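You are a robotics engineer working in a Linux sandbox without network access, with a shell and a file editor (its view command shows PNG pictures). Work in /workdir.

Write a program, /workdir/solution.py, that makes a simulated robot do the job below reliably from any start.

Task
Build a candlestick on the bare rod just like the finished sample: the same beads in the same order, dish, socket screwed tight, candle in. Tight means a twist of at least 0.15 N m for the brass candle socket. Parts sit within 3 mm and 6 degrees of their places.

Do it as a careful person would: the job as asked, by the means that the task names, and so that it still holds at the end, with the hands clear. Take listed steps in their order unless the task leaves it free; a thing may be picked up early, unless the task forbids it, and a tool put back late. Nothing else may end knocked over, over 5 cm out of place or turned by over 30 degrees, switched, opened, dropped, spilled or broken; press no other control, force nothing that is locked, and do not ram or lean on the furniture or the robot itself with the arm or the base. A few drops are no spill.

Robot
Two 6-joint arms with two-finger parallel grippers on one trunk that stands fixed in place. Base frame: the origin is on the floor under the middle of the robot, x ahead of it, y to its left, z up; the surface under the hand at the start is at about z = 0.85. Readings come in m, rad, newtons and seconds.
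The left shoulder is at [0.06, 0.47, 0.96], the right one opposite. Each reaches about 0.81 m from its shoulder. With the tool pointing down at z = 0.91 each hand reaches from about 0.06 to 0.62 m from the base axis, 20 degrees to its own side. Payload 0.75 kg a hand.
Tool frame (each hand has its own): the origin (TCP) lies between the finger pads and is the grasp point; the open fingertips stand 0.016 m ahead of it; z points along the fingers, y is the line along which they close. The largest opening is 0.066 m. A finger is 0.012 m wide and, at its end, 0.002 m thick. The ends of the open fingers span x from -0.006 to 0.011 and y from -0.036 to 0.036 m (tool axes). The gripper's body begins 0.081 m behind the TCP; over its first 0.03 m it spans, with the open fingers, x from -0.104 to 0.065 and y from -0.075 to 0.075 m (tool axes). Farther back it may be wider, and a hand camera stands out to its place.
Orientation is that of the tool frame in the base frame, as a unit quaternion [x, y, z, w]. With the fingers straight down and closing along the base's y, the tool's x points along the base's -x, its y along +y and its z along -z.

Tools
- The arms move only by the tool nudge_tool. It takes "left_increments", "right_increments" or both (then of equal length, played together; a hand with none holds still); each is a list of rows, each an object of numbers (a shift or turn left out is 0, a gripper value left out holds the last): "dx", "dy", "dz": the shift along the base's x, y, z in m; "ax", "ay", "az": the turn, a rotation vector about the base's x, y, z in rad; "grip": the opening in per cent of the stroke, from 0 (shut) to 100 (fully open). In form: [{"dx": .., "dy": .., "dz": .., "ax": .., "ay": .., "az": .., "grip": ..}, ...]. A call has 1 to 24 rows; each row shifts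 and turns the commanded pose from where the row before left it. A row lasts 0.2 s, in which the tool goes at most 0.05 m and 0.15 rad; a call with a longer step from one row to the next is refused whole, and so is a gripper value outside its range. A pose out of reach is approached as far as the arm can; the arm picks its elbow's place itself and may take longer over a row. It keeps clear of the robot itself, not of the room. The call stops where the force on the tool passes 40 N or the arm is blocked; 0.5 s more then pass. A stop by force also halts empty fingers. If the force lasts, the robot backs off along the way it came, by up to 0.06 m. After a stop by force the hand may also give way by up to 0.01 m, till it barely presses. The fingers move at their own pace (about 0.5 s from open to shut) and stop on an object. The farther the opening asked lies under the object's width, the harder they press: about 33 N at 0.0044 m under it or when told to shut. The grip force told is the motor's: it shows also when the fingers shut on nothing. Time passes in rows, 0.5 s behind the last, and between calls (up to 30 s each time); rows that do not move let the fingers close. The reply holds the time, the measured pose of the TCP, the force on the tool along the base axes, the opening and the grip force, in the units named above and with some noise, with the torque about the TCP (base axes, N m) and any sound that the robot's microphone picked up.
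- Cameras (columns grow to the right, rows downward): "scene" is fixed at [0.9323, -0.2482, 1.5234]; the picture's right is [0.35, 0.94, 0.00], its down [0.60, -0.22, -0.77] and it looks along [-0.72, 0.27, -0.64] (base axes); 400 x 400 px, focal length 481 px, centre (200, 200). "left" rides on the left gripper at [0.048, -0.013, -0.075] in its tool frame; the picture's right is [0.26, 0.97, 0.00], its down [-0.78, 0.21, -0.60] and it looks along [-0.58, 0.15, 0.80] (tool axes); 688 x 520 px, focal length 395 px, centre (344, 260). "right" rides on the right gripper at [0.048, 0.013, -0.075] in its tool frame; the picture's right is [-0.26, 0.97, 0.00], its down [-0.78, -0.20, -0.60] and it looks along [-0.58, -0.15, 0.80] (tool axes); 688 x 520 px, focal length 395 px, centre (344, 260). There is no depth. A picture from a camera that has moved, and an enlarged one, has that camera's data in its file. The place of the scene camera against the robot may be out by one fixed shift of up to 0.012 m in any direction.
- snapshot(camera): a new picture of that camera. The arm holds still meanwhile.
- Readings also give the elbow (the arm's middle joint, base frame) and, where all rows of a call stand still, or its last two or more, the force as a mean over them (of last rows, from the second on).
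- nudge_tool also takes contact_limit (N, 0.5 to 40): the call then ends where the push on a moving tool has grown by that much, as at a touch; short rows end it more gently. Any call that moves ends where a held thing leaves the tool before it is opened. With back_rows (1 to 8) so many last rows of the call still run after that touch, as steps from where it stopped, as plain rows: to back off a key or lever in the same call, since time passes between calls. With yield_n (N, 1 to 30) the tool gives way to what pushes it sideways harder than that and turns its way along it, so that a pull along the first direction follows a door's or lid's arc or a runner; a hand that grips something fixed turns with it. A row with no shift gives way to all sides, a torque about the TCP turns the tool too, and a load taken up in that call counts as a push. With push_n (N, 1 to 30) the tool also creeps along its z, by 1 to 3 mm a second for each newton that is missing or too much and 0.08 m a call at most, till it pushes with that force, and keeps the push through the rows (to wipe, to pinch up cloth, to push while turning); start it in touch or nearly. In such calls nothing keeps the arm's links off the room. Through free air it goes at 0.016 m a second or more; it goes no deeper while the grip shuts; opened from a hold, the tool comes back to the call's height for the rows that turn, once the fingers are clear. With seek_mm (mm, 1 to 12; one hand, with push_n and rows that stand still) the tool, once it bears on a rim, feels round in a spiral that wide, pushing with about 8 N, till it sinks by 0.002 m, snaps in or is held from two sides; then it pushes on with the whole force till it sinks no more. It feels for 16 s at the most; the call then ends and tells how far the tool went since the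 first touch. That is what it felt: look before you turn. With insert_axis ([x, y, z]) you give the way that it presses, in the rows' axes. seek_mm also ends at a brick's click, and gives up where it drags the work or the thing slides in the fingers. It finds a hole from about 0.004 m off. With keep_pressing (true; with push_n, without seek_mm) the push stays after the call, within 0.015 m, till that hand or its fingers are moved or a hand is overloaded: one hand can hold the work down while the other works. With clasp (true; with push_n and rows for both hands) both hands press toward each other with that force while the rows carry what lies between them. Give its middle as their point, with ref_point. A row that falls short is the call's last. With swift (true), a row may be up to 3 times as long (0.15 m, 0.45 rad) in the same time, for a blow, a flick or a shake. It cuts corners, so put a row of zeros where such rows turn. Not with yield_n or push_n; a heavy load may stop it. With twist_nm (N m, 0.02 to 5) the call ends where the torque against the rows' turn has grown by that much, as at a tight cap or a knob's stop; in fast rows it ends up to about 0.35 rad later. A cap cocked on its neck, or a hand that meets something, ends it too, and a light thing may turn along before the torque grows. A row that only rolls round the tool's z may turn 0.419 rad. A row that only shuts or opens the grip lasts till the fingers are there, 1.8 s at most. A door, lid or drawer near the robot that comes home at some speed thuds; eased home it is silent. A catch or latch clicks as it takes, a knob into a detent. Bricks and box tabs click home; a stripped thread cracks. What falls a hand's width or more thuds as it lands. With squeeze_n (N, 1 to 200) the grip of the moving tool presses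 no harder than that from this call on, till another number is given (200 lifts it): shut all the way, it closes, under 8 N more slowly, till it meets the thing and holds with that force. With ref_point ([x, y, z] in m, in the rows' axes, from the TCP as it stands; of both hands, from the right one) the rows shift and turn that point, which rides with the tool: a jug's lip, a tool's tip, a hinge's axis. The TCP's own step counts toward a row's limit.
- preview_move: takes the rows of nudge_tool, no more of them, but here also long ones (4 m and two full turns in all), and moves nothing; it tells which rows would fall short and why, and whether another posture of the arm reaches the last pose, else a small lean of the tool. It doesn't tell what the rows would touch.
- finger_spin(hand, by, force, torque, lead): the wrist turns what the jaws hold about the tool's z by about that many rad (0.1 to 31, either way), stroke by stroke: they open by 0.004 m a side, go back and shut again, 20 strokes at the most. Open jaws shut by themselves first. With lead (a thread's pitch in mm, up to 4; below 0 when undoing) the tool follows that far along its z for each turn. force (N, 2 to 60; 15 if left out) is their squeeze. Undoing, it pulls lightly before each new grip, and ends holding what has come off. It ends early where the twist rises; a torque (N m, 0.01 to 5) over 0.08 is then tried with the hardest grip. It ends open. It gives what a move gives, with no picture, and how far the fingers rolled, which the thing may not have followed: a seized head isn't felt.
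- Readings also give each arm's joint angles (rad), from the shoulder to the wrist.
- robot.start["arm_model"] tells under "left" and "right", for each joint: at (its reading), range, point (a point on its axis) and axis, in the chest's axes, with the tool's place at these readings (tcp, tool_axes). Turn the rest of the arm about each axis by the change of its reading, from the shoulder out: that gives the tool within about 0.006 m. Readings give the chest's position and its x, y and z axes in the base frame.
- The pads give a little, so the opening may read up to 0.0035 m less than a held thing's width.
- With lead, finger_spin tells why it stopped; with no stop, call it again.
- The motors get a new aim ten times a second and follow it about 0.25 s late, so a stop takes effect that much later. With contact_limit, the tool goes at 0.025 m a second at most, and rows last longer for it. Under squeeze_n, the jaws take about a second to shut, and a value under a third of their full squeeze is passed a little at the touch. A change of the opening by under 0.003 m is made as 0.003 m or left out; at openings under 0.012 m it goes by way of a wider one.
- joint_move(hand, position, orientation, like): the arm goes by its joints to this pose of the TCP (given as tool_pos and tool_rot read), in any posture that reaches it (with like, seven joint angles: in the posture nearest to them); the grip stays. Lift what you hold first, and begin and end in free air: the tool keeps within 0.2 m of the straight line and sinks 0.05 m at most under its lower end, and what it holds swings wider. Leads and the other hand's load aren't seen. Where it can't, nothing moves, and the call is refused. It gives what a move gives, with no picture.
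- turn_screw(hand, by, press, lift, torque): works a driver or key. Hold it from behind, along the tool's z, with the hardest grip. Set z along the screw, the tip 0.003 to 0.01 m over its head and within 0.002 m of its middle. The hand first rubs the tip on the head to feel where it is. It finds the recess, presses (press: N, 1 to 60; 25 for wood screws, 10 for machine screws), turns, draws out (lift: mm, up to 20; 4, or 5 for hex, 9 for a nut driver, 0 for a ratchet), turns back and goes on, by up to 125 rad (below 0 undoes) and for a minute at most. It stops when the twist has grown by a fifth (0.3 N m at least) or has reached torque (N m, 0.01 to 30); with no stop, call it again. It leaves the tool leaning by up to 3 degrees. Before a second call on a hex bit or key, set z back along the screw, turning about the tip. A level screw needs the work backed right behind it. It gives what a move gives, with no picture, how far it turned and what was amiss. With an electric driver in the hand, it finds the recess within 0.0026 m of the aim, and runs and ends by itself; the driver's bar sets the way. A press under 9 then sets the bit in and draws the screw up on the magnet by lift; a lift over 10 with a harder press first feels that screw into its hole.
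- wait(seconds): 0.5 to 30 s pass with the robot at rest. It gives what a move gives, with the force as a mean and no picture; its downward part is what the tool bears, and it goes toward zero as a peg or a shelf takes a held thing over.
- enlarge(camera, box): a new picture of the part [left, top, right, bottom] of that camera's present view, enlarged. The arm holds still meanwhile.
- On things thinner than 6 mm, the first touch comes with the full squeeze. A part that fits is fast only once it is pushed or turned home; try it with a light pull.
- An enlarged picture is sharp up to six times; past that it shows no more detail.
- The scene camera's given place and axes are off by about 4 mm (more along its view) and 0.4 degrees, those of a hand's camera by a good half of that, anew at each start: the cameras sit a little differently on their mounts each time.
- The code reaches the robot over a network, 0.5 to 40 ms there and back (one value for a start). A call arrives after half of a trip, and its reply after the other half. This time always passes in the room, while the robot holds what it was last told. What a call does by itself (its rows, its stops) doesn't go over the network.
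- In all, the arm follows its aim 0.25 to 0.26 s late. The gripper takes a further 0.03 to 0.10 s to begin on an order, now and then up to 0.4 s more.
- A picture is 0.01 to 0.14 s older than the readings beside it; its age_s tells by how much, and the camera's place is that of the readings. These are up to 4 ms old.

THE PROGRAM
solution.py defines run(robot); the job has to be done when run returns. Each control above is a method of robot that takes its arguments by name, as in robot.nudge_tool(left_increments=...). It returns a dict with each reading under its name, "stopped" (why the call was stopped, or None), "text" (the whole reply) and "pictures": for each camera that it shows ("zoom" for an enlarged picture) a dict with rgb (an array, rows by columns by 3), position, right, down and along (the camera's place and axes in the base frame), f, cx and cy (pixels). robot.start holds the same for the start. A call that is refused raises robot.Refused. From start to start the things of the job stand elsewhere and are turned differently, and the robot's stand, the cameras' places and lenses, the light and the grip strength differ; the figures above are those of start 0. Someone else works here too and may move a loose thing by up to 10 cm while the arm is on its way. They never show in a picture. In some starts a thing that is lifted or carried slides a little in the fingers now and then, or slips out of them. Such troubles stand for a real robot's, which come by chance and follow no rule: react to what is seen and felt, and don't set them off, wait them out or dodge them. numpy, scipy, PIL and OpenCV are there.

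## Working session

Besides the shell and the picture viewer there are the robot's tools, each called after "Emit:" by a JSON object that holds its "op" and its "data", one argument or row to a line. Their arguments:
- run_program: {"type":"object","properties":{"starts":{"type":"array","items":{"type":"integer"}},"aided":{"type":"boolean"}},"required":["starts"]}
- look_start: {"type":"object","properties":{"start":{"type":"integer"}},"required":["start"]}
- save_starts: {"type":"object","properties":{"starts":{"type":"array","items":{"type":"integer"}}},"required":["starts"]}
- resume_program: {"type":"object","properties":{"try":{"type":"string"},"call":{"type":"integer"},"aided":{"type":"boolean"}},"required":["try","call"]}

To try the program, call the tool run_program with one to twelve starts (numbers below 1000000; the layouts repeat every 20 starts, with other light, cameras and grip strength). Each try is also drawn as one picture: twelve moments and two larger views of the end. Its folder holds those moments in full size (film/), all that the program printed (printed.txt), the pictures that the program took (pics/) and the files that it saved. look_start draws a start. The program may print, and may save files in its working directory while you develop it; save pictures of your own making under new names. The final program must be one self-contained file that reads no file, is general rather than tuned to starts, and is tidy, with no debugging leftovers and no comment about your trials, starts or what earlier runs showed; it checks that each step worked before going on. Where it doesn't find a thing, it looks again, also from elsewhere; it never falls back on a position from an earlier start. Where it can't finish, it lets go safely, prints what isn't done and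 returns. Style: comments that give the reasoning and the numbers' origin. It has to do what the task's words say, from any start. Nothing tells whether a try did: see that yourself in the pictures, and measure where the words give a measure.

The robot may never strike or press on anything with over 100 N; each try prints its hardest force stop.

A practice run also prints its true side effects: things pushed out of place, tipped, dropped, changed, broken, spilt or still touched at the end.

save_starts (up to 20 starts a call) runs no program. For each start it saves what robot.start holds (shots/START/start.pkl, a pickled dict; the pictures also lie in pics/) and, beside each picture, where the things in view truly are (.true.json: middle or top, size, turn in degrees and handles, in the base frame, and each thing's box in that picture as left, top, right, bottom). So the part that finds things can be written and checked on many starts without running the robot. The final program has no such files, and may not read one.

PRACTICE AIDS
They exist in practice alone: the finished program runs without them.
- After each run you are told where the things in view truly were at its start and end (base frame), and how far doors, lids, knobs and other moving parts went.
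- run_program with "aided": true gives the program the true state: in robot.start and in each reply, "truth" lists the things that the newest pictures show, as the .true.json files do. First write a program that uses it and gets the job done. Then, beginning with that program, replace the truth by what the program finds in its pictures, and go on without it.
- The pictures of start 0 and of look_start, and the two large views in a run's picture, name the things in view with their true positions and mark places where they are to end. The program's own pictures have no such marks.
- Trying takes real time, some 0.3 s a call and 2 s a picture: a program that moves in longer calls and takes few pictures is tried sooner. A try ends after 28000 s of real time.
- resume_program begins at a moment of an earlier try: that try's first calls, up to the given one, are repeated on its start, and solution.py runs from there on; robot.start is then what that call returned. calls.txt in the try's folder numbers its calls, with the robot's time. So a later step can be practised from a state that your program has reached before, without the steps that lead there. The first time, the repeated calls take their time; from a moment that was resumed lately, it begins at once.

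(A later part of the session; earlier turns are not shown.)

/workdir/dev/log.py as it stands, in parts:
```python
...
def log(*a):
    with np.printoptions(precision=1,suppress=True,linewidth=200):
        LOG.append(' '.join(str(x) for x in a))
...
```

Emit:
{"op": "run_program", "data": {
  "starts": [74,79,80,82,83,87],
  "aided": true
}}

```text
start 74: the program ran to its end; ended at 1605 s after 1180 calls; force stops 0; side effects: bead yellow on the floor; bead teal was dropped, not set down; stick cup was dropped, not set down; picture: runs/045_start74/film.png
truly, at the start (base frame, m): candlestick foot middle [0.381, 0.083, 0.939], turned -90.0 degrees; teal cone bead middle [0.414, -0.27, 0.86], turned -11.0 degrees; yellow ball bead middle [0.332, 0.339, 0.863], turned -136.0 degrees; purple ring bead middle [0.483, -0.002, 0.857], turned -70.0 degrees; pink drum bead middle [0.333, 0.258, 0.861], turned -76.0 degrees; black disc bead middle [0.34, -0.039, 0.856], turned -99.0 degrees; orange spindle bead middle [0.36, 0.18, 0.86], turned -101.0 degrees; green ball bead middle [0.404, -0.101, 0.863], turned -147.0 degrees; grey drip dish middle [0.451, 0.187, 0.855], turned -76.0 degrees; finished sample candlestick middle [0.46, 0.3, 0.98], turned -75.0 degrees; clean paper cup middle [0.59, 0.335, 0.892], turned -95.0 degrees; clean paper cup middle [0.6, 0.24, 0.892], turned -40.0 degrees; steel plate middle [0.633, -0.453, 0.864], turned -90.0 degrees; steel plate middle [0.633, -0.452, 0.86], turned -90.0 degrees; clean paper cup middle [0.59, 0.145, 0.892], turned -125.0 degrees; red ring bead middle [0.502, 0.08, 0.857], turned -90.0 degrees
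truly, at the end (base frame, m): candlestick foot middle [0.382, 0.082, 0.939], turned -90.0 degrees; teal cone bead middle [0.345, 0.023, 0.869], turned 2.0 degrees; yellow ball bead middle [0.184, 0.263, 0.013], turned 142.0 degrees; purple ring bead middle [0.483, -0.002, 0.857], turned -70.0 degrees; pink drum bead middle [0.422, -0.049, 0.868], turned 26.0 degrees; black disc bead middle [0.34, -0.039, 0.856], turned -99.0 degrees; orange spindle bead middle [0.469, 0.177, 0.862], turned 0.0 degrees; green ball bead middle [0.219, 0.01, 0.059], turned 1.0 degrees; grey drip dish middle [0.427, 0.198, 0.855], turned -78.0 degrees; cream candle middle [0.391, 0.146, 0.86], turned -80.0 degrees; brass candle socket middle [0.397, -0.199, 0.864], turned 160.0 degrees; finished sample candlestick middle [0.46, 0.3, 0.98], turned -75.0 degrees
truly, parts that move: scale tare button slides from 0 (shut) to 2 (open) mm: -0 at the start, -0 to -0 on the way, -0 at the end
Setback: it isn't where it was.
Setback: it isn't where it was.
Setback: it isn't where it was.
Setback: it isn't where it was.
Setback: it isn't where it was.
Setback: it isn't where it was.
Setback: it isn't where it was.
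Setback: it isn't where it was.
Setback: it isn't where it was.
Setback: no hand can get at the candle.
Setback: no hand can get at the candle.
Setback: it isn't where it was.
Setback: it isn't where it was.
Setback: it isn't where it was.
Setback: it isn't where it was.
Setback: it isn't where it was.
Setback: it isn't where it was.
Setback: it isn't where it was.
Setback: it isn't where it was.
Setback: it isn't where it was.
Setback: it isn't where it was.
Setback: it isn't where it was.
Setback: it isn't where it was.
Setback: it isn't where it was.
Setback: it isn't where it was.
Setback: it isn't where it was.
Setback: it isn't where it was.
Setback: it isn't where it was.
Setback: it isn't where it was.
Setback: it isn't where it was.
Setback: it isn't where it was.
Setback: it isn't where it was.
Setback: it isn't where it was.

start 79: the program ran to its end; ended at 838 s after 593 calls; force stops 0; side effects: stick candle on the floor; stick cup is still touched; picture: runs/045_start79/film.png
truly, at the start (base frame, m): candlestick foot middle [0.348, -0.032, 0.939], turned -92.0 degrees; teal cone bead middle [0.276, -0.201, 0.86], turned 87.0 degrees; yellow ball bead middle [0.258, -0.059, 0.863], turned 117.0 degrees; purple ring bead middle [0.455, -0.107, 0.857], turned -76.0 degrees; pink drum bead middle [0.285, 0.213, 0.861], turned 118.0 degrees; black disc bead middle [0.288, -0.13, 0.856], turned -90.0 degrees; orange spindle bead middle [0.308, 0.079, 0.86], turned 11.0 degrees; green ball bead middle [0.449, -0.302, 0.863], turned 57.0 degrees; grey drip dish middle [0.407, 0.075, 0.855], turned -83.0 degrees; cream candle middle [0.38, -0.21, 0.896], turned -120.0 degrees; brass candle socket middle [0.345, -0.381, 0.865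], turned -85.0 degrees; finished sample candlestick middle [0.415, 0.209, 0.98], turned -69.0 degrees; blue ball bead middle [0.356, -0.13, 0.863], turned -90.0 degrees; candle block middle [0.38, -0.21, 0.862], turned -120.0 degrees; red ring bead middle [0.452, -0.02, 0.857], turned -90.0 degrees; clean paper cup middle [0.54, 0.045, 0.892], turned -125.0 degrees
truly, at the end (base frame, m): candlestick foot middle [0.348, -0.032, 0.939], turned -92.0 degrees; teal cone bead middle [0.276, -0.201, 0.86], turned 87.0 degrees; yellow ball bead middle [0.241, -0.067, 0.863], turned 158.0 degrees; purple ring bead middle [0.455, -0.107, 0.857], turned -76.0 degrees; pink drum bead middle [0.285, 0.213, 0.861], turned 118.0 degrees; black disc bead middle [0.288, -0.13, 0.856], turned -90.0 degrees; orange spindle bead middle [0.308, 0.079, 0.86], turned 11.0 degrees; green ball bead middle [0.294, 0.15, 0.863], turned -167.0 degrees; grey drip dish middle [0.407, 0.075, 0.855], turned -83.0 degrees; brass candle socket middle [0.201, 0.362, 1.129], turned 6.0 degrees; finished sample candlestick middle [0.415, 0.209, 0.98], turned -69.0 degrees; candle block middle [0.38, -0.21, 0.862], turned -120.0 degrees; blue ball bead middle [0.356, -0.13, 0.863], turned -90.0 degrees; scale tare button middle [0.544, -0.285, 0.869], slid to -0.0 (shut 0.0, open 0.002); clean paper cup middle [0.54, 0.235, 0.892], turned -95.0 degrees
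truly, parts that move: scale tare button slides from 0 (shut) to 2 (open) mm: -0 at the start, -0 to -0 on the way, -0 at the end
Setback: it isn't where it was.
Setback: it isn't where it was.
Setback: it isn't where it was.
Setback: no hand can get at the candle.
Setback: no hand can get at the candle.
Setback: it isn't where it was.
Setback: it isn't where it was.
Setback: no hand can get at the candle.
Setback: it isn't where it was.
Setback: it isn't where it was.
Setback: it isn't where it was.
Setback: no hand can get at the candle.
Setback: it isn't where it was.
Setback: it isn't where it was.
Setback: there is no room to put it down.
Setback: there is no room to put it down.
Setback: there is no room to put it down.
Setback: there is no room to put it down.
Setback: there is no room to put it down.
Setback: there is no room to put it down.
Setback: there is no room to put it down.
Setback: there is no room to put it down.
Setback: there is no room to put it down.
Setback: there is no room to put it down.
Setback: there is no room to put it down.
Setback: there is no room to put it down.
Setback: there is no room to put it down.
Setback: there is no room to put it down.
Stopped: there is no room to put it down. Not done: beads, dish, socket, candle.
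Setback: there is no room to put it down.
Setback: there is no room to put it down.
Setback: there is no room to put it down.

start 80: the program ran to its end; ended at 566 s after 542 calls; force stops 0; side effects: stick candle on the floor; picture: runs/045_start80/film.png
truly, at the start (base frame, m): candlestick foot middle [0.35, 0.022, 0.939], turned -86.0 degrees; teal cone bead middle [0.351, -0.186, 0.86], turned -40.0 degrees; yellow ball bead middle [0.26, 0.008, 0.863], turned 159.0 degrees; purple ring bead middle [0.457, -0.054, 0.857], turned -79.0 degrees; pink drum bead middle [0.312, 0.238, 0.861], turned -4.0 degrees; black disc bead middle [0.275, -0.088, 0.856], turned -93.0 degrees; orange spindle bead middle [0.323, 0.142, 0.86], turned -43.0 degrees; green ball bead middle [0.275, -0.231, 0.863], turned -159.0 degrees; grey drip dish middle [0.441, 0.135, 0.855], turned -88.0 degrees; cream candle middle [0.27, -0.177, 0.89], turned 46.0 degrees; brass candle socket middle [0.375, -0.306, 0.865], turned 119.0 degrees; finished sample candlestick middle [0.405, 0.256, 0.98], turned -83.0 degrees; blue ball bead middle [0.356, -0.08, 0.863], turned -90.0 degrees; candle block middle [0.438, -0.17, 0.862], turned -90.0 degrees; red ring bead middle [0.452, 0.03, 0.857], turned -90.0 degrees; clean paper cup middle [0.55, 0.19, 0.892], turned -40.0 degrees
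truly, at the end (base frame, m): candlestick foot middle [0.35, 0.022, 0.939], turned -86.0 degrees; teal cone bead middle [0.351, -0.186, 0.86], turned -40.0 degrees; yellow ball bead middle [0.26, 0.008, 0.863], turned 159.0 degrees; purple ring bead middle [0.457, -0.054, 0.857], turned -79.0 degrees; pink drum bead middle [0.312, 0.238, 0.861], turned -4.0 degrees; black disc bead middle [0.275, -0.088, 0.856], turned -93.0 degrees; orange spindle bead middle [0.323, 0.142, 0.86], turned -43.0 degrees; green ball bead middle [0.275, -0.231, 0.863], turned -159.0 degrees; grey drip dish middle [0.441, 0.135, 0.855], turned -88.0 degrees; cream candle middle [0.386, -0.181, 0.011], turned -101.0 degrees; brass candle socket middle [0.375, -0.306, 0.865], turned 119.0 degrees; finished sample candlestick middle [0.405, 0.256, 0.98], turned -83.0 degrees; clean paper cup middle [0.54, 0.285, 0.892], turned -95.0 degrees
truly, parts that move: scale tare button slides from 0 (shut) to 2 (open) mm: -0 at the start, -0 to -0 on the way, -0 at the end
Setback: the arm has fallen short.
Setback: the arm has fallen short.
Setback: the arm has fallen short.
Setback: the arm has fallen short.
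Setback: the arm has fallen short.
Setback: the arm has fallen short.
Setback: the arm has fallen short.
Setback: the arm has fallen short.
Setback: the arm has fallen short.
Setback: the arm has fallen short.
Setback: the arm has fallen short.
Setback: the arm has fallen short.
Setback: the arm has fallen short.
Setback: the arm has fallen short.
Setback: the arm has fallen short.
Setback: the arm has fallen short.
Setback: the arm has fallen short.
Setback: the arm has fallen short.
Setback: the arm has fallen short.
Setback: there is no free way.
Setback: the arm has fallen short.
Setback: the arm has fallen short.
Setback: the arm has fallen short.
Setback: the arm has fallen short.
Setback: there is no free way.
Setback: there is no free way.
Setback: the arm has fallen short.
Setback: there is no free way.
Setback: the arm has fallen short.
Setback: there is no free way.
Setback: there is no free way.
Setback: there is no free way.
Setback: there is no free way.
Setback: there is no free way.
Setback: there is no free way.
Setback: the arm has fallen short.
Setback: there is no free way.
Setback: there is no free way.
Setback: the arm has fallen short.
Setback: there is no free way.
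Setback: there is no free way.
Setback: there is no free way.
Setback: there is no free way.
Setback: there is no free way.
Setback: the arm has fallen short.
Setback: there is no free way.
Setback: there is no free way.
Setback: there is no free way.
Setback: there is no free way.
Setback: there is no free way.
Setback: there is no free way.
Setback: the arm has fallen short.
Setback: there is no free way.
Setback: there is no free way.
Setback: there is no free way.
Setback: the arm has fallen short.
Setback: there is no free way.
Setback: there is no free way.
Setback: there is no free way.
Setback: there is no free way.
Setback: there is no free way.
Setback: the arm has fallen short.
Setback: there is no free way.
Setback: there is no free way.
Setback: there is no free way.
Setback: the arm has fallen short.
Setback: there is no free way.
Setback: there is no free way.
Setback: there is no free way.
Setback: there is no free way.
Setback: the arm has fallen short.
Setback: there is no free way.
Setback: the arm has fallen short.
Setback: the arm has fallen short.
Setback: there is no free way.
Setback: the arm has fallen short.

start 82: the program ran to its end; ended at 215 s after 169 calls; force stops 0; side effects: stick candle is still touched; picture: runs/045_start82/film.png
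truly, at the start (base frame, m): candlestick foot middle [0.354, 0.037, 0.939], turned -87.0 degrees; teal cone bead middle [0.349, -0.198, 0.86], turned -87.0 degrees; yellow ball bead middle [0.287, 0.149, 0.863], turned -47.0 degrees; purple ring bead middle [0.44, -0.087, 0.857], turned 125.0 degrees; pink drum bead middle [0.249, 0.225, 0.861], turned -59.0 degrees; black disc bead middle [0.291, -0.069, 0.856], turned 178.0 degrees; orange spindle bead middle [0.355, 0.139, 0.86], turned -93.0 degrees; green ball bead middle [0.302, -0.315, 0.863], turned 63.0 degrees; grey drip dish middle [0.444, 0.141, 0.855], turned -89.0 degrees; cream candle middle [0.313, -0.128, 0.89], turned 7.0 degrees; brass candle socket middle [0.393, -0.266, 0.865], turned -164.0 degrees; blue ball bead middle [0.356, -0.08, 0.863], turned -90.0 degrees; finished sample candlestick middle [0.411, 0.256, 0.98], turned -85.0 degrees; candle block middle [0.438, -0.17, 0.862], turned -90.0 degrees; red ring bead middle [0.452, 0.03, 0.857], turned -90.0 degrees; clean paper cup middle [0.55, 0.19, 0.892], turned -40.0 degrees
truly, at the end (base frame, m): candlestick foot middle [0.354, 0.037, 0.939], turned -87.0 degrees; teal cone bead middle [0.349, -0.198, 0.86], turned -87.0 degrees; yellow ball bead middle [0.287, 0.149, 0.863], turned -47.0 degrees; purple ring bead middle [0.44, -0.087, 0.857], turned 125.0 degrees; pink drum bead middle [0.249, 0.225, 0.861], turned -59.0 degrees; black disc bead middle [0.291, -0.069, 0.856], turned 178.0 degrees; orange spindle bead middle [0.355, 0.139, 0.86], turned -93.0 degrees; green ball bead middle [0.302, -0.315, 0.863], turned 63.0 degrees; grey drip dish middle [0.444, 0.141, 0.855], turned -89.0 degrees; cream candle middle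 [0.224, -0.384, 1.129], turned -159.0 degrees; brass candle socket middle [0.393, -0.266, 0.865], turned -164.0 degrees; finished sample candlestick middle [0.411, 0.256, 0.98], turned -85.0 degrees; candle block middle [0.438, -0.17, 0.862], turned -90.0 degrees; blue ball bead middle [0.356, -0.08, 0.863], turned -90.0 degrees; clean paper cup middle [0.54, 0.285, 0.892], turned -95.0 degrees; scale tare button middle [0.544, -0.235, 0.869], slid to -0.0 (shut 0.0, open 0.002)
truly, parts that move: scale tare button slides from 0 (shut) to 2 (open) mm: -0 at the start, -0 to -0 on the way, -0 at the end
Setback: it isn't where it was.
Setback: it isn't where it was.
Setback: there is no room to put it down.
Setback: there is no room to put it down.
Setback: there is no room to put it down.
Setback: there is no room to put it down.
Setback: there is no room to put it down.
Setback: there is no room to put it down.
Stopped: there is no room to put it down. Not done: beads, dish, socket, candle.
Setback: there is no room to put it down.
Setback: there is no room to put it down.
Setback: there is no room to put it down.

start 83: the program ran to its end; ended at 1029 s after 802 calls; force stops 0; side effects: bead blue tipped; stick cup on the floor; bead blue was pushed out of place; picture: runs/045_start83/film.png
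truly, at the start (base frame, m): candlestick foot middle [0.447, -0.078, 0.939], turned -95.0 degrees; teal cone bead middle [0.366, -0.271, 0.86], turned -92.0 degrees; yellow ball bead middle [0.405, 0.023, 0.863], turned -86.0 degrees; purple ring bead middle [0.546, -0.136, 0.857], turned -89.0 degrees; pink drum bead middle [0.383, 0.195, 0.861], turned -56.0 degrees; black disc bead middle [0.363, -0.181, 0.856], turned -87.0 degrees; orange spindle bead middle [0.382, 0.104, 0.86], turned 94.0 degrees; green ball bead middle [0.475, -0.38, 0.863], turned 102.0 degrees; grey drip dish middle [0.488, 0.035, 0.855], turned -103.0 degrees; cream candle middle [0.452, -0.246, 0.89], turned -72.0 degrees; brass candle socket middle [0.543, -0.413, 0.865], turned -52.0 degrees; blue ball bead middle [0.456, -0.18, 0.863], turned -90.0 degrees; finished sample candlestick middle [0.498, 0.14, 0.98], turned -87.0 degrees; candle block middle [0.538, -0.27, 0.862], turned -90.0 degrees; red ring bead middle [0.552, -0.07, 0.857], turned -90.0 degrees; clean paper cup middle [0.65, -0.1, 0.892], turned -80.0 degrees
truly, at the end (base frame, m): candlestick foot middle [0.447, -0.078, 0.939], turned -95.0 degrees; teal cone bead middle [0.523, -0.351, 0.86], turned 44.0 degrees; yellow ball bead middle [0.399, 0.024, 0.863], turned 101.0 degrees; purple ring bead middle [0.546, -0.136, 0.857], turned -89.0 degrees; pink drum bead middle [0.4, 0.177, 0.861], turned -131.0 degrees; black disc bead middle [0.363, -0.181, 0.856], turned -87.0 degrees; orange spindle bead middle [0.401, 0.101, 0.86], turned -130.0 degrees; grey drip dish middle [0.42, -0.016, 0.864], turned 94.0 degrees; cream candle middle [0.525, -0.201, 0.89], turned -61.0 degrees; finished sample candlestick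 middle [0.498, 0.14, 0.98], turned -87.0 degrees; candle block middle [0.538, -0.27, 0.862], turned -90.0 degrees
truly, parts that move: scale tare button slides from 0 (shut) to 2 (open) mm: -0 at the start, -0 to -0 on the way, -0 at the end
Setback: no hand can get at the socket.
Setback: it isn't where it was.
Setback: it isn't where it was.
Setback: it isn't where it was.

start 87: the program ran to its end; ended at 1422 s after 1122 calls; force stops 0; side effects: stick cup was dropped, not set down; bead teal was dropped, not set down; picture: runs/045_start87/film.png
truly, at the start (base frame, m): candlestick foot middle [0.406, -0.045, 0.939], turned -94.0 degrees; teal cone bead middle [0.357, -0.311, 0.86], turned -25.0 degrees; yellow ball bead middle [0.399, 0.051, 0.863], turned 32.0 degrees; purple ring bead middle [0.473, -0.158, 0.857], turned -100.0 degrees; pink drum bead middle [0.503, 0.06, 0.861], turned -13.0 degrees; black disc bead middle [0.35, -0.189, 0.856], turned -88.0 degrees; orange spindle bead middle [0.303, -0.109, 0.86], turned 108.0 degrees; green ball bead middle [0.504, -0.342, 0.863], turned -44.0 degrees; grey drip dish middle [0.306, 0.162, 0.854], turned 88.0 degrees; cream candle middle [0.454, -0.429, 0.89], turned -119.0 degrees; brass candle socket middle [0.329, -0.458, 0.865], turned -165.0 degrees; blue ball bead middle [0.406, -0.18, 0.863], turned -90.0 degrees; finished sample candlestick middle [0.45, 0.166, 0.98], turned -76.0 degrees; candle block middle [0.488, -0.27, 0.862], turned -90.0 degrees; red ring bead middle [0.502, -0.07, 0.857], turned -90.0 degrees; scale tare button middle [0.594, -0.335, 0.869], slid to -0.0 (shut 0.0, open 0.002)
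truly, at the end (base frame, m): 
truly, parts that move: scale tare button slides from 0 (shut) to 2 (open) mm: -0 at the start, -0 to -0 on the way, -0 at the end
Setback: it isn't where it was.
Setback: it isn't where it was.
Setback: no hand can get at the candle.
Setback: no hand can get at the candle.
Setback: it isn't where it was.
Setback: it isn't where it was.
Setback: it isn't where it was.
Setback: it isn't where it was.
Setback: it isn't where it was.
Setback: it isn't where it was.
Setback: it isn't where it was.
Setback: it isn't where it was.
Setback: it isn't where it was.
Setback: it isn't where it was.
Setback: it isn't where it was.
Setback: it isn't where it was.
Setback: no hand can get at the pink bead.
Setback: it isn't where it was.
Setback: no hand can get at the yellow bead.
Setback: stopped in row 5 (right hand): the held thing left the tool; the commanded pose is now the measured one.
Setback: it isn't where it was.
Setback: it isn't where it was.
Setback: it isn't where it was.
Setback: no hand can get at the dish.
Setback: it isn't where it was.
Setback: it isn't where it was.
Setback: no hand can get at the dish.
Setback: it isn't where it was.
```

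```bash
cd /workdir && for s in 80 82 79; do echo "=== $s"; grep -v "^  find\|^cal\|stands seen\|seated\|^cups" runs/045_start$s/log.txt | sed 's/np.float64//; s/array//g; s/SETBACK _get/SB/' | cut -c1-170 | awk '{k=$0; sub(/[0-9]+$/,"",k); if(k!=p) print; p=k}' | head -$([ $s = 79 ] && echo 70 || echo 22); done
```

```text
=== 80
pick candle left yaw -1.26 tilt 0.70 [ 271.4 -177.4  890. ] (([-0.4,  0.8,  0.1]), (0.93)) 4 miss 0.64
   width 19.8 of 20.9 [1.  0.  0.3]
   load sup 0.87 [ 0.1 -0.2 -0.8] lean 0.019
RESULT holds candle tilt true 1 thought 2
RESULT got candle 0 22 s 81
RESULT dropped candle from [ 270.  -174.  1044.5]
RESULT lies candle (([ 386., -181.,   11.]), 90)
SB ('candle',) no hand can get at the candle 99
pick candle right yaw 1.57 tilt -0.47 [ 208.6 -524.3  860.4] False 0 miss 0.69
SB ('candle',) it isn't where it was 121
SB ('candle',) no hand can get at the candle 133
SB ('candle',) the arm has fallen short 153
pick candle right yaw -0.42 tilt 0.70 [ 200.7 -501.3  888.9] False 0 miss 0.69
SB ('candle',) it isn't where it was 175
pick candle left yaw -0.51 tilt 0.60 [211.8 384.8 890. ] False 1 miss 0.64
SB ('candle',) it isn't where it was 196
SB ('candle',) the arm has fallen short 216
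RESULT GAVE UP candle the arm has fallen short (([ 386., -181.,   11.]), 90) 222
SB ('green',) the arm has fallen short 226
   no way over 1.0538 0.008
   no way over 0.94 0.008
   no way over 1.0538 0.003
=== 82
pick candle left yaw -1.16 tilt 0.60 [ 319.7 -126.8  890.2] (([-0.9, -0.3,  0.4]), (0.99)) 4 miss 0.62
   width 20.3 of 20.9 [ 1.4 -1.5  1.3]
   load sup 0.97 [-0.2  1.4 -0.7] lean 0.035
RESULT holds candle tilt true 1 thought 2
RESULT got candle 0 21 s 78
RESULT dropped candle from [ 321.5 -125.2  976.3]
RESULT lies candle (([ 265., -133.,  861.]), 90)
pick candle right yaw 3.28 tilt -0.47 [ 270.2 -130.6  860.5] (([0., 0., 0.]), (0.98)) 2 miss 0.72
SB ('candle',) it isn't where it was 97
pick candle right yaw 3.27 tilt -0.47 [ 270.5 -131.1  860.5] (([0., 0., 0.]), (1.0)) 2 miss 0.72
   width 19.9 of 20.9 [-0.8  0.6 -1.3]
   load sup 0.92 [ 0.3 -0.8 -0.7] lean 0.018
RESULT holds candle tilt true 90 thought 90
RESULT got candle 1 41 s 119
RESULT dropped candle from [ 262.2 -132.4 1046.2]
RESULT lies candle (([ 265., -134.,  861.]), 90)
pick candle right yaw 3.28 tilt -0.47 [ 270.9 -131.8  860.5] (([0., 0., 0.]), (0.99)) 2 miss 0.73
SB ('candle',) it isn't where it was 138
pick candle right yaw 3.27 tilt -0.47 [ 270.9 -131.7  860.5] (([0., 0., 0.]), (1.0)) 2 miss 0.66
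   width 19.9 of 20.9 [ 1.3 -0.1 -1.3]
   load sup 0.94 [ 1.2 -0.8 -0.3] lean 0.007
RESULT holds candle tilt true 90 thought 90
=== 79
pick candle right yaw 0.08 tilt 0.60 [ 379.5 -209.4  890. ] (([ 5. , -0.2,  7.3]), (0.74)) 1 miss 0.57
SB ('candle',) it isn't where it was 68
pick candle right yaw 0.06 tilt 0.60 [ 394.2 -210.3  890. ] (([-9.1,  0.6,  6.9]), (0.95)) 3 miss 0.71
   width 17.7 of 20.9 [0.5 1.1 0.3]
   load sup 0.94 [ 4.4 -0.6 -9.8] lean 0.039
RESULT holds candle tilt true 1 thought 3
RESULT got candle 0 29 s 87
RESULT dropped candle from [ 392.2 -209.   960.3]
RESULT lies candle (([ 380., -209.,  896.]), 0)
pick candle right yaw 0.05 tilt 0.60 [ 390.1 -221.5  890. ] (([-5.9, 11.6,  6.5]), (0.96)) 3 miss 0.71
SB ('candle',) it isn't where it was 108
pick candle right yaw 0.08 tilt 0.60 [ 391.2 -209.8  890. ] (([-7.6,  0.2,  6.4]), (0.78)) 3 miss 0.72
   width 19.7 of 20.9 [-0.1 -0.8 -0.5]
   load sup 0.73 [ 4.4 -0.4 -6.9] lean 0.093
RESULT holds candle tilt true 2 thought 5
RESULT got candle 1 36 s 126
RESULT dropped candle from [ 344.5  -32.9 1098.8]
RESULT lies candle (([ 397., -312.,   11.]), 90)
pick candle right yaw 1.58 tilt -0.47 [ 211.9 -538.1  860.4] False 0 miss 0.72
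SB ('candle',) it isn't where it was 154
SB ('candle',) no hand can get at the candle 167
pick candle right yaw 1.58 tilt -0.47 [ 212.2 -542.   860.4] False 0 miss 0.72
SB ('candle',) it isn't where it was 204
pick candle right yaw -0.17 tilt 0.60 [ 208.9 -495.1  890. ] False 0 miss 0.72
SB ('candle',) it isn't where it was 226
SB ('candle',) no hand can get at the candle 248
pick candle right yaw -0.24 tilt 0.60 [ 209.9 -508.1  890. ] False 0 miss 0.72
SB ('candle',) it isn't where it was 270
pick candle left yaw -1.56 tilt -0.47 [204.3  72.8 860.4] False 2 miss 0.67
SB ('candle',) it isn't where it was 296
pick candle left yaw -1.55 tilt -0.47 [204.4  71.5 860.4] False 2 miss 0.65
SB ('candle',) it isn't where it was 322
SB ('candle',) no hand can get at the candle 347
RESULT GAVE UP candle the candle can't be found (([ 397., -312.,   11.]), 90) 375
pick green right yaw -0.30 tilt 0.60 [ 453.7 -302.9  863. ] (([ 0.3, -0.4, -0. ]), (0.99)) 1 miss 0.69
   width 29.6 of 31.0 [2.5 0.3 0.6]
   load sup 0.96 [-0.  -0.1 -0.8] lean 0.009
RESULT holds green tilt true 0 thought 1
RESULT got green 0 18 s 392
RESULT dropped green from [ 454.6 -305.1  977.2]
RESULT lies green (([ 449., -305.,  863.]), 0)
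pick green right yaw -0.30 tilt 0.60 [ 454.  -305.3  863. ] (([ 0.1, -0.1,  0. ]), (1.0)) 1 miss 0.69
   width 29.6 of 31.0 [1.  0.  0.8]
   load sup 1.00 [4.7 0.  5.8] lean 0.139
RESULT holds green tilt true 8 thought 8
RESULT got green 1 27 s 423
RESULT dropped green from [ 382.2   -4.1 1067.7]
RESULT lies green (([283., 106., 865.]), 118)
relay green [300. 150. 863.] 0.8 0
pick green left yaw -3.68 tilt -0.45 [287.8 105.3 865.5] (([0., 0., 0.]), (0.88)) 2 miss 0.66
SB ('green',) it isn't where it was 440
relay green [300. 150. 863.] 0.7 0
pick green left yaw -3.74 tilt -0.34 [288.2 105.1 865.5] (([0., 0., 0.]), (0.86)) 2 miss 0.67
   width 29.6 of 31.0 [-0.5  0.7 -0.7]
pick green right yaw 1.20 tilt 0.60 [300.6 151.1 863. ] (([-0.3, -1.6,  0. ]), (0.83)) 2 miss 0.74
   width 29.9 of 31.0 [0.2 2.9 2.3]
   load sup 0.99 [-0.2 -0.1  0.6] lean 0.057
RESULT holds green tilt true 179 thought 2
RESULT got green 2 88 s 493
put away green [300. 150. 863.] lean 0.00 lift 0.000 [1.2 0.6] merit 1.50
pick socket right yaw -0.40 tilt 0.60 [ 348.6 -381.4  864.9] (([-0.8,  0.3,  0.1]), (0.99)) 1 miss 0.74
   width 27.0 of 27.5 [ 1.  -0.5 -1.2]
   load sup 0.95 [ 0.2  0.  -0.3] lean 0.043
RESULT holds socket tilt true 1 thought 2
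RESULT got socket 0 17 s 518
RESULT dropped socket from [ 349.4  -32.3 1075.6]
RESULT lies socket (([283., -36., 865.]), 180)
  check yellow seen 1.00 sup 0.52 inside 0.31 [-0.  0.  0.]
pick socket right yaw 2.98 tilt -0.32 [291.8 -37.4 863.8] False 2 miss 0.69
SB ('socket',) it isn't where it was 538
```

```bash
cd /workdir && cat > dev/res.sh <<'E'
#!/bin/bash
grep -E "RESULT (lies|GAVE|on rod|dev)|SETBACK|^pick|^shove|^get out|^relay|^put away" /workdir/runs/$1/log.txt | sed -E "s/np.float64//; s/array//g; s/SETBACK [_a-z]+ \('[a-z]*',\)/SB/; s/ miss .*//; s/[()]//g; s/RESULT //; s/ +/ /g; s/it isn't where it was/not there/; s/\. / /g; s/\.([],])/\1/g; s/ yaw / /; s/ tilt / /; s/\] \[[^]]*\],/]/" | cut -c1-110 | awk '{k=$0; sub(/[0-9]+$/,"",k); if(k!=p) print; p=k}'
E
chmod +x dev/res.sh; dev/res.sh 045_start74 | tr '\n' ';'; echo; echo; dev/res.sh 045_start87 | tr '\n' ';'; echo; echo; dev/res.sh 045_start83 | tr '\n' ';'; echo; echo;  dev/res.sh 045_start79 | tail -12 | tr '\n' ';'
```

```text
pick candle right 0.06 0.80 [ 403.3 -208.8 890.3] 0.96 3;lies candle [369, 95, 914], 0;pick candle right -0.84 0.80 [ 586.3 -600.5 890.9] False 0;SB not there 129;pick candle right 1.58 -0.47 [ 262.2 -377.1 860.4] False 0;SB not there 152;pick candle right -1.57 -0.32 [ 174.6 -199.5 860.5] False 0;SB not there 166;pick candle right -1.56 -0.47 [ 262 -388.7 860.4] False 0;SB not there 190;pick candle right 0.23 0.80 [ 259 -291.6 890 ] False 0;SB not there 213;pick candle right 0.21 0.80 [ 258.6 -298.3 890 ] False 1;SB not there 235;pick candle left -1.58 0.60 [396.3 136.2 890 ] False 5;SB not there 262;pick candle right -0.85 0.80 [ 587.4 -603.8 890.9] False 0;SB not there 280;pick candle left -0.18 0.60 [396.8 136.5 890 ] False 3;SB not there 307;SB no hand can get at the candle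 329;pick candle right 1.56 -0.47 [ 256.6 -297.3 860.4] False 0;SB not there 388;GAVE UP candle not there [369, 95, 914], 0 390;pick green left -1.03 0.60 [ 407 -103.9 863 ] 1.0 3;lies green [283, 78, 863], 180;pick green left -0.35 0.60 [286.1 75.1 863 ] 0.78 3;SB not there 427;pick green left -0.35 0.60 [285.8 75.2 863 ] 0.88 3;lies green [219, 10, 59], 0;pick green right -0.70 0.70 [ 665.1 -592.9 863 ] False 0;SB not there 480;pick green right -0.70 0.70 [ 665.3 -592.7 863 ] False 0;SB not there 513;GAVE UP green the green bead can't be found [219, 10, 59], 0 540;pick socket right -0.21 0.70 [ 495.4 -240 865 ] 0.89 1;lies socket [ 491, -239, 865], 0;pick socket right -0.22 0.70 [ 494.9 -242.2 865 ] 0.87 1;lies socket [ 455, -307, 864], 90;shove socket right [ 427.5 -329.5 873.5 1067.5 600 ] [54.7 31.6 0 ] merit 3.33;pick socket right 1.07 0.60 [ 458.3 -310.2 863.7] 0.85 3;SB not there 602;shove socket right [ 427.4 -329.1 873.5 1068.6 600 ] [54.7 31.6 0 ] merit 3.32;pick socket right 1.07 0.60 [ 458.4 -310.1 863.8] 0.8 3;pick socket right 1.29 -0.47 [ 491 -278.1 863.7] 0.99 1;SB not there 626;pick socket right 1.31 -0.47 [ 491.1 -278.1 863.7] 0.96 2;put away socket [ 400 -200 863.8] lean 1.57 lift 0.000 [ 1 -0.5] merit 1.42;pick pink left -1.36 0.60 [335 255.6 860.5] False 4;SB not there 661;pick pink left 0.64 0.45 [393.2 213.8 860.5] 0.84 3;lies pink [392, 214, 861], 0;pick pink left 0.64 0.60 [394.3 212.3 860.5] 0.78 3;SB not there 701;pick pink left 0.64 0.60 [394.2 212.2 860.5] 0.79 3;lies pink [324, 123, 860], 180;pick pink left -0.42 0.45 [326.6 120.6 860.5] 0.99 3;put away pink [425 -50 860.5] lean 0.00 lift 0.000 [-0.8 0.4] merit 1.46;pick yellow left -1.15 0.60 [333.7 336.2 863 ] 0.89 4;lies yellow [335, 341, 863], 0;pick yellow left -1.14 0.60 [337.9 339.3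 863 ] 0.89 4;lies yellow [184, 263, 13], 180;relay yellow [ 375 -100 863] 0.6 0;pick yellow right -0.59 -0.10 [ 399.3 -200.8 865.3] False 1;SB not there 829;pick yellow right -0.03 0.70 [ 401 -202.7 863 ] False 1;SB not there 845;GAVE UP yellow the yellow bead can't be found [184, 263, 13], 180 870;pick teal right 1.20 0.70 [ 417.8 -273.2 860 ] 0.99 2;lies teal [345, 25, 869], 25;get out teal 2.4;pick teal left -2.50 -0.74 [348.8 24.8 860 ] 0.55 2;SB not there 912;get out teal 2.4;pick teal left -2.50 -0.74 [348.8 24.5 860 ] False 1;SB not there 918;pick teal left 0.92 0.45 [354.7 32.3 860 ] False 1;SB not there 930;pick teal left 0.91 0.30 [355.5 23.1 860 ] False 1;SB not there 948;get out teal 2.4;pick teal left -2.50 -0.74 [348.2 23.1 860 ] False 1;SB not there 956;pick teal left 0.91 0.30 [354.9 23 860 ] False 0;SB not there 974;get out teal 2.4;pick teal left -2.50 -0.74 [348.1 23.2 860 ] False 1;SB not there 982;pick teal left 0.91 0.30 [355.2 23.2 860 ] False 1;SB not there 1000;get out teal 2.4;pick teal left -2.50 -0.74 [348 23.3 860 ] False 1;SB not there 1008;get out teal 2.4;pick teal left -2.50 -0.74 [348.6 24.3 860 ] 0.55 2;SB not there 1026;get out teal 2.4;pick teal left -2.50 -0.74 [348.6 24.3 860 ] False 1;SB not there 1032;pick teal right 1.33 0.70 [355.9 23.1 860 ] False 0;SB not there 1051;GAVE UP teal not there [345, 25, 869], 25 1053;pick dish left 0.17 0.60 [453.8 185.7 854.1] 0.83 2;on rod;pick orange left -0.06 0.60 [359.7 185 860 ] 1.0 1;lies orange [360, 177, 860], 0;pick orange left -1.37 0.45 [362 174.6 860 ] 1.0 3;lies orange [360, 175, 860], 0;pick orange left -1.38 0.45 [362.3 172.5 860 ] 1.0 3;put away orange [475 175 860] lean 0.00 lift 0.000 [-0.1 0.5] merit 1.40;

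pick candle right -0.50 0.60 [ 457.4 -432.3 889.9] 0.97 2;SB not there 67;pick candle right -0.50 0.60 [ 450 -430.4 890.4] 0.99 1;lies candle [ 456, -430, 890], 0;pick candle right -0.51 0.60 [ 458.7 -433.3 890 ] 0.94 1;SB not there 107;pick candle right -0.50 0.60 [ 453.1 -432.7 889 ] 0.96 1;lies candle [ 484, -128, 868], 107;SB no hand can get at the candle 147;pick candle right -0.17 0.60 [ 218.9 -498.1 890.2] False 1;SB not there 178;pick candle left -1.27 0.80 [265.8 269.1 889.9] False 5;SB not there 193;pick candle right 1.97 0.60 [ 441.8 -101.7 889.7] False 3;SB not there 213;pick candle left -1.36 0.80 [233.9 266.3 890 ] False 7;SB not there 229;pick candle right 1.60 -0.47 [ 229.9 -531.1 860.4] False 0;SB not there 251;pick candle left -1.27 0.80 [266.3 268.6 889.9] False 5;SB not there 267;pick candle right -1.52 -0.47 [ 231 -541.6 860.4] False 0;SB not there 290;pick candle left -1.27 0.80 [266.5 270 889.9] False 6;SB not there 306;pick candle left -1.27 0.80 [265.5 268.6 890.1] False 6;SB not there 321;GAVE UP candle the candle can't be found [ 484, -128, 868], 107 349;pick green right 0.98 0.60 [ 499.6 -344.9 863 ] 1.0 1;SB not there 356;pick green right 0.97 0.60 [ 506 -345.3 863 ] 0.99 1;lies green [ 504, -341, 863], 0;pick green right 0.98 0.60 [ 506.7 -343.4 862.9] 1.0 1;lies green [ 502, -336, 863], 0;pick green right 1.19 0.60 [ 504.3 -337.4 863 ] 0.97 1;put away green [350 100 863] lean 0.00 lift 0.000 [1 0.6] merit 1.48;pick socket right 0.64 0.60 [ 331.7 -459.3 865 ] 0.83 1;lies socket [ 351, -465, 864], 90;pick socket right -0.28 -0.47 [ 351 -467.1 863.8] 0.97 1;SB not there 486;pick socket right -0.26 -0.47 [ 351 -467.2 863.7] 1.0 1;lies socket [ 570, -485, 866], 53;pick socket right -0.57 -0.10 [ 570.9 -486.7 866.1] 0.83 1;SB not there 519;pick socket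 right -0.58 -0.20 [ 571 -486.9 866.1] 0.85 1;put away socket [350 25 865] lean 0.00 lift 0.000 [0.4 0.8] merit 1.38;pick pink right 0.57 0.60 [503.8 58.2 860.5] 0.96 1;lies pink [508, 67, 861], 0;pick pink right 0.67 0.70 [509.2 64.9 860.5] 0.96 1;lies pink [547, 92, 867], 90;SB no hand can get at the pink bead 632;GAVE UP pink the pink bead can't be found [547, 92, 867], 90 657;pick yellow right 0.59 0.45 [399.5 48.8 863 ] 1.0 3;SB not there 663;pick yellow right 0.91 0.60 [391.6 61.2 863 ] 0.97 2;lies yellow [441, -42, 865], 98;SB no hand can get at the yellow bead 694;GAVE UP yellow the yellow bead can't be found [441, -42, 865], 98 717;pick teal right -0.22 0.60 [ 358.9 -313.1 859.9] 0.98 1;SB stopped in row 5 right hand: the held thing left the tool; the commanded pose is now the measured one 735;pick teal right -0.22 0.60 [ 360.2 -313.2 860 ] 0.96 1;lies teal [ 360, -312, 860], 0;pick teal right -0.22 0.60 [ 361.4 -314 860 ] 0.97 1;lies teal [474, -71, 862], 170;shove teal right [ 501.3 -109.9 871 -400.8 0 ] [-30.1 52.1 0 ] merit 0.91;pick teal right -0.40 0.00 [472.7 -71.7 860 ] False 1;SB not there 806;shove teal right [ 503.6 -110.6 871 -404.4 0 ] [-30.1 52.1 0 ] merit 0.98;pick teal right -0.40 0.00 [475.1 -72.3 860 ] False 1;SB not there 812;GAVE UP teal the teal bead can't be found [474, -71, 862], 170 839;pick dish right 0.60 0.80 [306.5 160 854.1] 0.97 2;lies dish [468, -86, 875], 178;relay dish [425 50 854.1] 0.45 -1;pick dish right 1.09 0.45 [ 490.3 -113.9 854.1] False 0;SB not there 885;SB no hand can get at the dish 898;shove dish right [ 494.5 -109.2 873 1587.3 300 ] [ 0 60 0] merit 2.77;pick dish right 1.59 0.30 [494.6 -70.5 854.1] False 0;SB not there 925;shove dish left [ 448.7 -23.3 873.5 -1203.7 600 ] [ 30.1 -52.2 0 ] merit 1.47;pick dish left -1.20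 0.60 [470.6 -61.7 854.1] False 0;SB not there 934;SB no hand can get at the dish 964;get out dish 2.5;pick dish right -1.57 -0.64 [ 614.6 -338.9 854.1] False 0;SB not there 991;GAVE UP dish the dish can't be found [468, -86, 875], 178 1021;pick orange right 0.27 0.60 [ 304.4 -111.2 860 ] 1.0 3;lies orange [ 302, -105, 860], 0;pick orange right 0.28 0.60 [ 303.5 -107 860 ] 1.0 3;lies orange [458, -21, 860], 180;pick orange right 0.64 0.30 [459.7 -23.4 860 ] 1.0 1;put away orange [ 375 -275 860] lean 0.00 lift 0.000 [0.6 0.3] merit 1.50;

pick candle right -0.08 0.60 [ 452.6 -246.3 890.2] 0.96 4;lies candle [ 450, -248, 890], 0;pick candle right -0.08 0.60 [ 450.5 -248.4 890.2] 1.0 4;lies candle [ 449, -249, 890], 0;pick candle right -0.09 0.60 [ 449.5 -249.7 890.5] 0.95 3;put away candle [ 525 -200 890] lean 0.00 lift 0.000 [0.1 0.6] merit 1.42;pick green right -0.49 0.60 [ 475.5 -381.1 863 ] 0.98 2;lies green [ 474, -382, 863], 0;pick green right -0.49 0.60 [ 474.7 -382.9 863 ] 0.93 2;lies green [ 2, 220, 59], 0;GAVE UP green the green bead can't be found [ 2, 220, 59], 0 219;pick socket right -0.48 0.60 [ 543 -413.8 864.9] 0.84 1;lies socket [ 448, -207, 864], 87;SB no hand can get at the socket 256;GAVE UP socket the socket can't be found [ 448, -207, 864], 87 278;pick pink left -0.10 0.80 [383.3 194.9 860.5] 0.99 2;lies pink [383, 192, 861], 0;pick pink left -0.11 0.80 [382.8 192.2 860.5] 0.99 2;lies pink [378, 201, 861], 0;pick pink left -0.10 0.80 [377.9 200.9 860.5] 0.96 2;put away pink [400 175 860.5] lean 0.00 lift 0.000 [-1.4 0.8] merit 1.36;pick yellow right 0.56 0.60 [404.9 22.4 863.1] 0.93 3;lies yellow [385, 14, 865], 82;relay yellow [400 25 863] 0.6 0;pick yellow right 3.29 -0.65 [385.3 13.7 865.5] 1.0 2;SB not there 407;relay yellow [400 25 863] 0.6 0;pick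 yellow right 3.30 -0.65 [385.8 13.9 865.5] 1.0 2;pick yellow right 0.57 0.60 [399.9 22.7 863 ] 0.92 3;lies yellow [398, 22, 863], 0;pick yellow right 0.57 0.60 [397.9 21.6 863 ] 0.96 3;put away yellow [400 25 863] lean 0.00 lift 0.000 [0.6 0.6] merit 1.42;pick teal right -0.13 0.60 [ 366.8 -271.4 860.1] 1.0 1;lies teal [ 467, -200, 860], 0;pick teal right -0.02 0.60 [ 467.7 -200.3 860 ] 0.93 3;lies teal [ 468, -201, 860], 0;pick teal right -0.02 0.60 [ 468.8 -201.8 860 ] 0.93 3;put away teal [ 525 -350 860] lean 0.00 lift 0.000 [1 0.6] merit 1.36;pick dish right 0.37 0.60 [487.8 34.8 854.1] 0.95 2;lies dish [482, 35, 854], 0;pick dish right 0.47 0.60 [482 34.9 854.1] 0.91 2;lies dish [420, -16, 864], 158;get out dish 2.6;pick dish left 1.87 -0.54 [430 -24.2 854.1] False 2;SB not there 660;get out dish 2.6;pick dish left 1.87 -0.54 [429.6 -24.5 854.1] False 2;SB not there 677;GAVE UP dish the dish can't be found [420, -16, 864], 158 706;pick orange right 1.56 0.60 [381.4 103.6 860 ] 1.0 2;lies orange [379, 90, 860], 0;pick orange right 1.65 0.60 [378.9 89.6 860 ] 1.0 2;lies orange [366, 59, 860], 180;pick orange left -0.23 0.80 [366 58.2 860 ] 1.0 4;put away orange [400 100 860] lean 0.00 lift 0.000 [-0.1 0.8] merit 1.36;

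pick green left -3.74 -0.34 [288.2 105.1 865.5] 0.86 2;pick green right 1.20 0.60 [300.6 151.1 863 ] 0.83 2;put away green [300 150 863] lean 0.00 lift 0.000 [1.2 0.6] merit 1.50;pick socket right -0.40 0.60 [ 348.6 -381.4 864.9] 0.99 1;lies socket [283, -36, 865], 180;pick socket right 2.98 -0.32 [291.8 -37.4 863.8] False 2;SB not there 538;get out socket 2.5;pick socket left -2.75 -0.64 [288.6 -36.8 865 ] 0.82 3;SB there is no room to put it down 562;GAVE UP socket there is no room to put it down [284, -34, 910], 180 583;SETBACK put_away <<run_path>.Arm object at 0x7f1093ae23c0>, there is no room to put it down 584;
```

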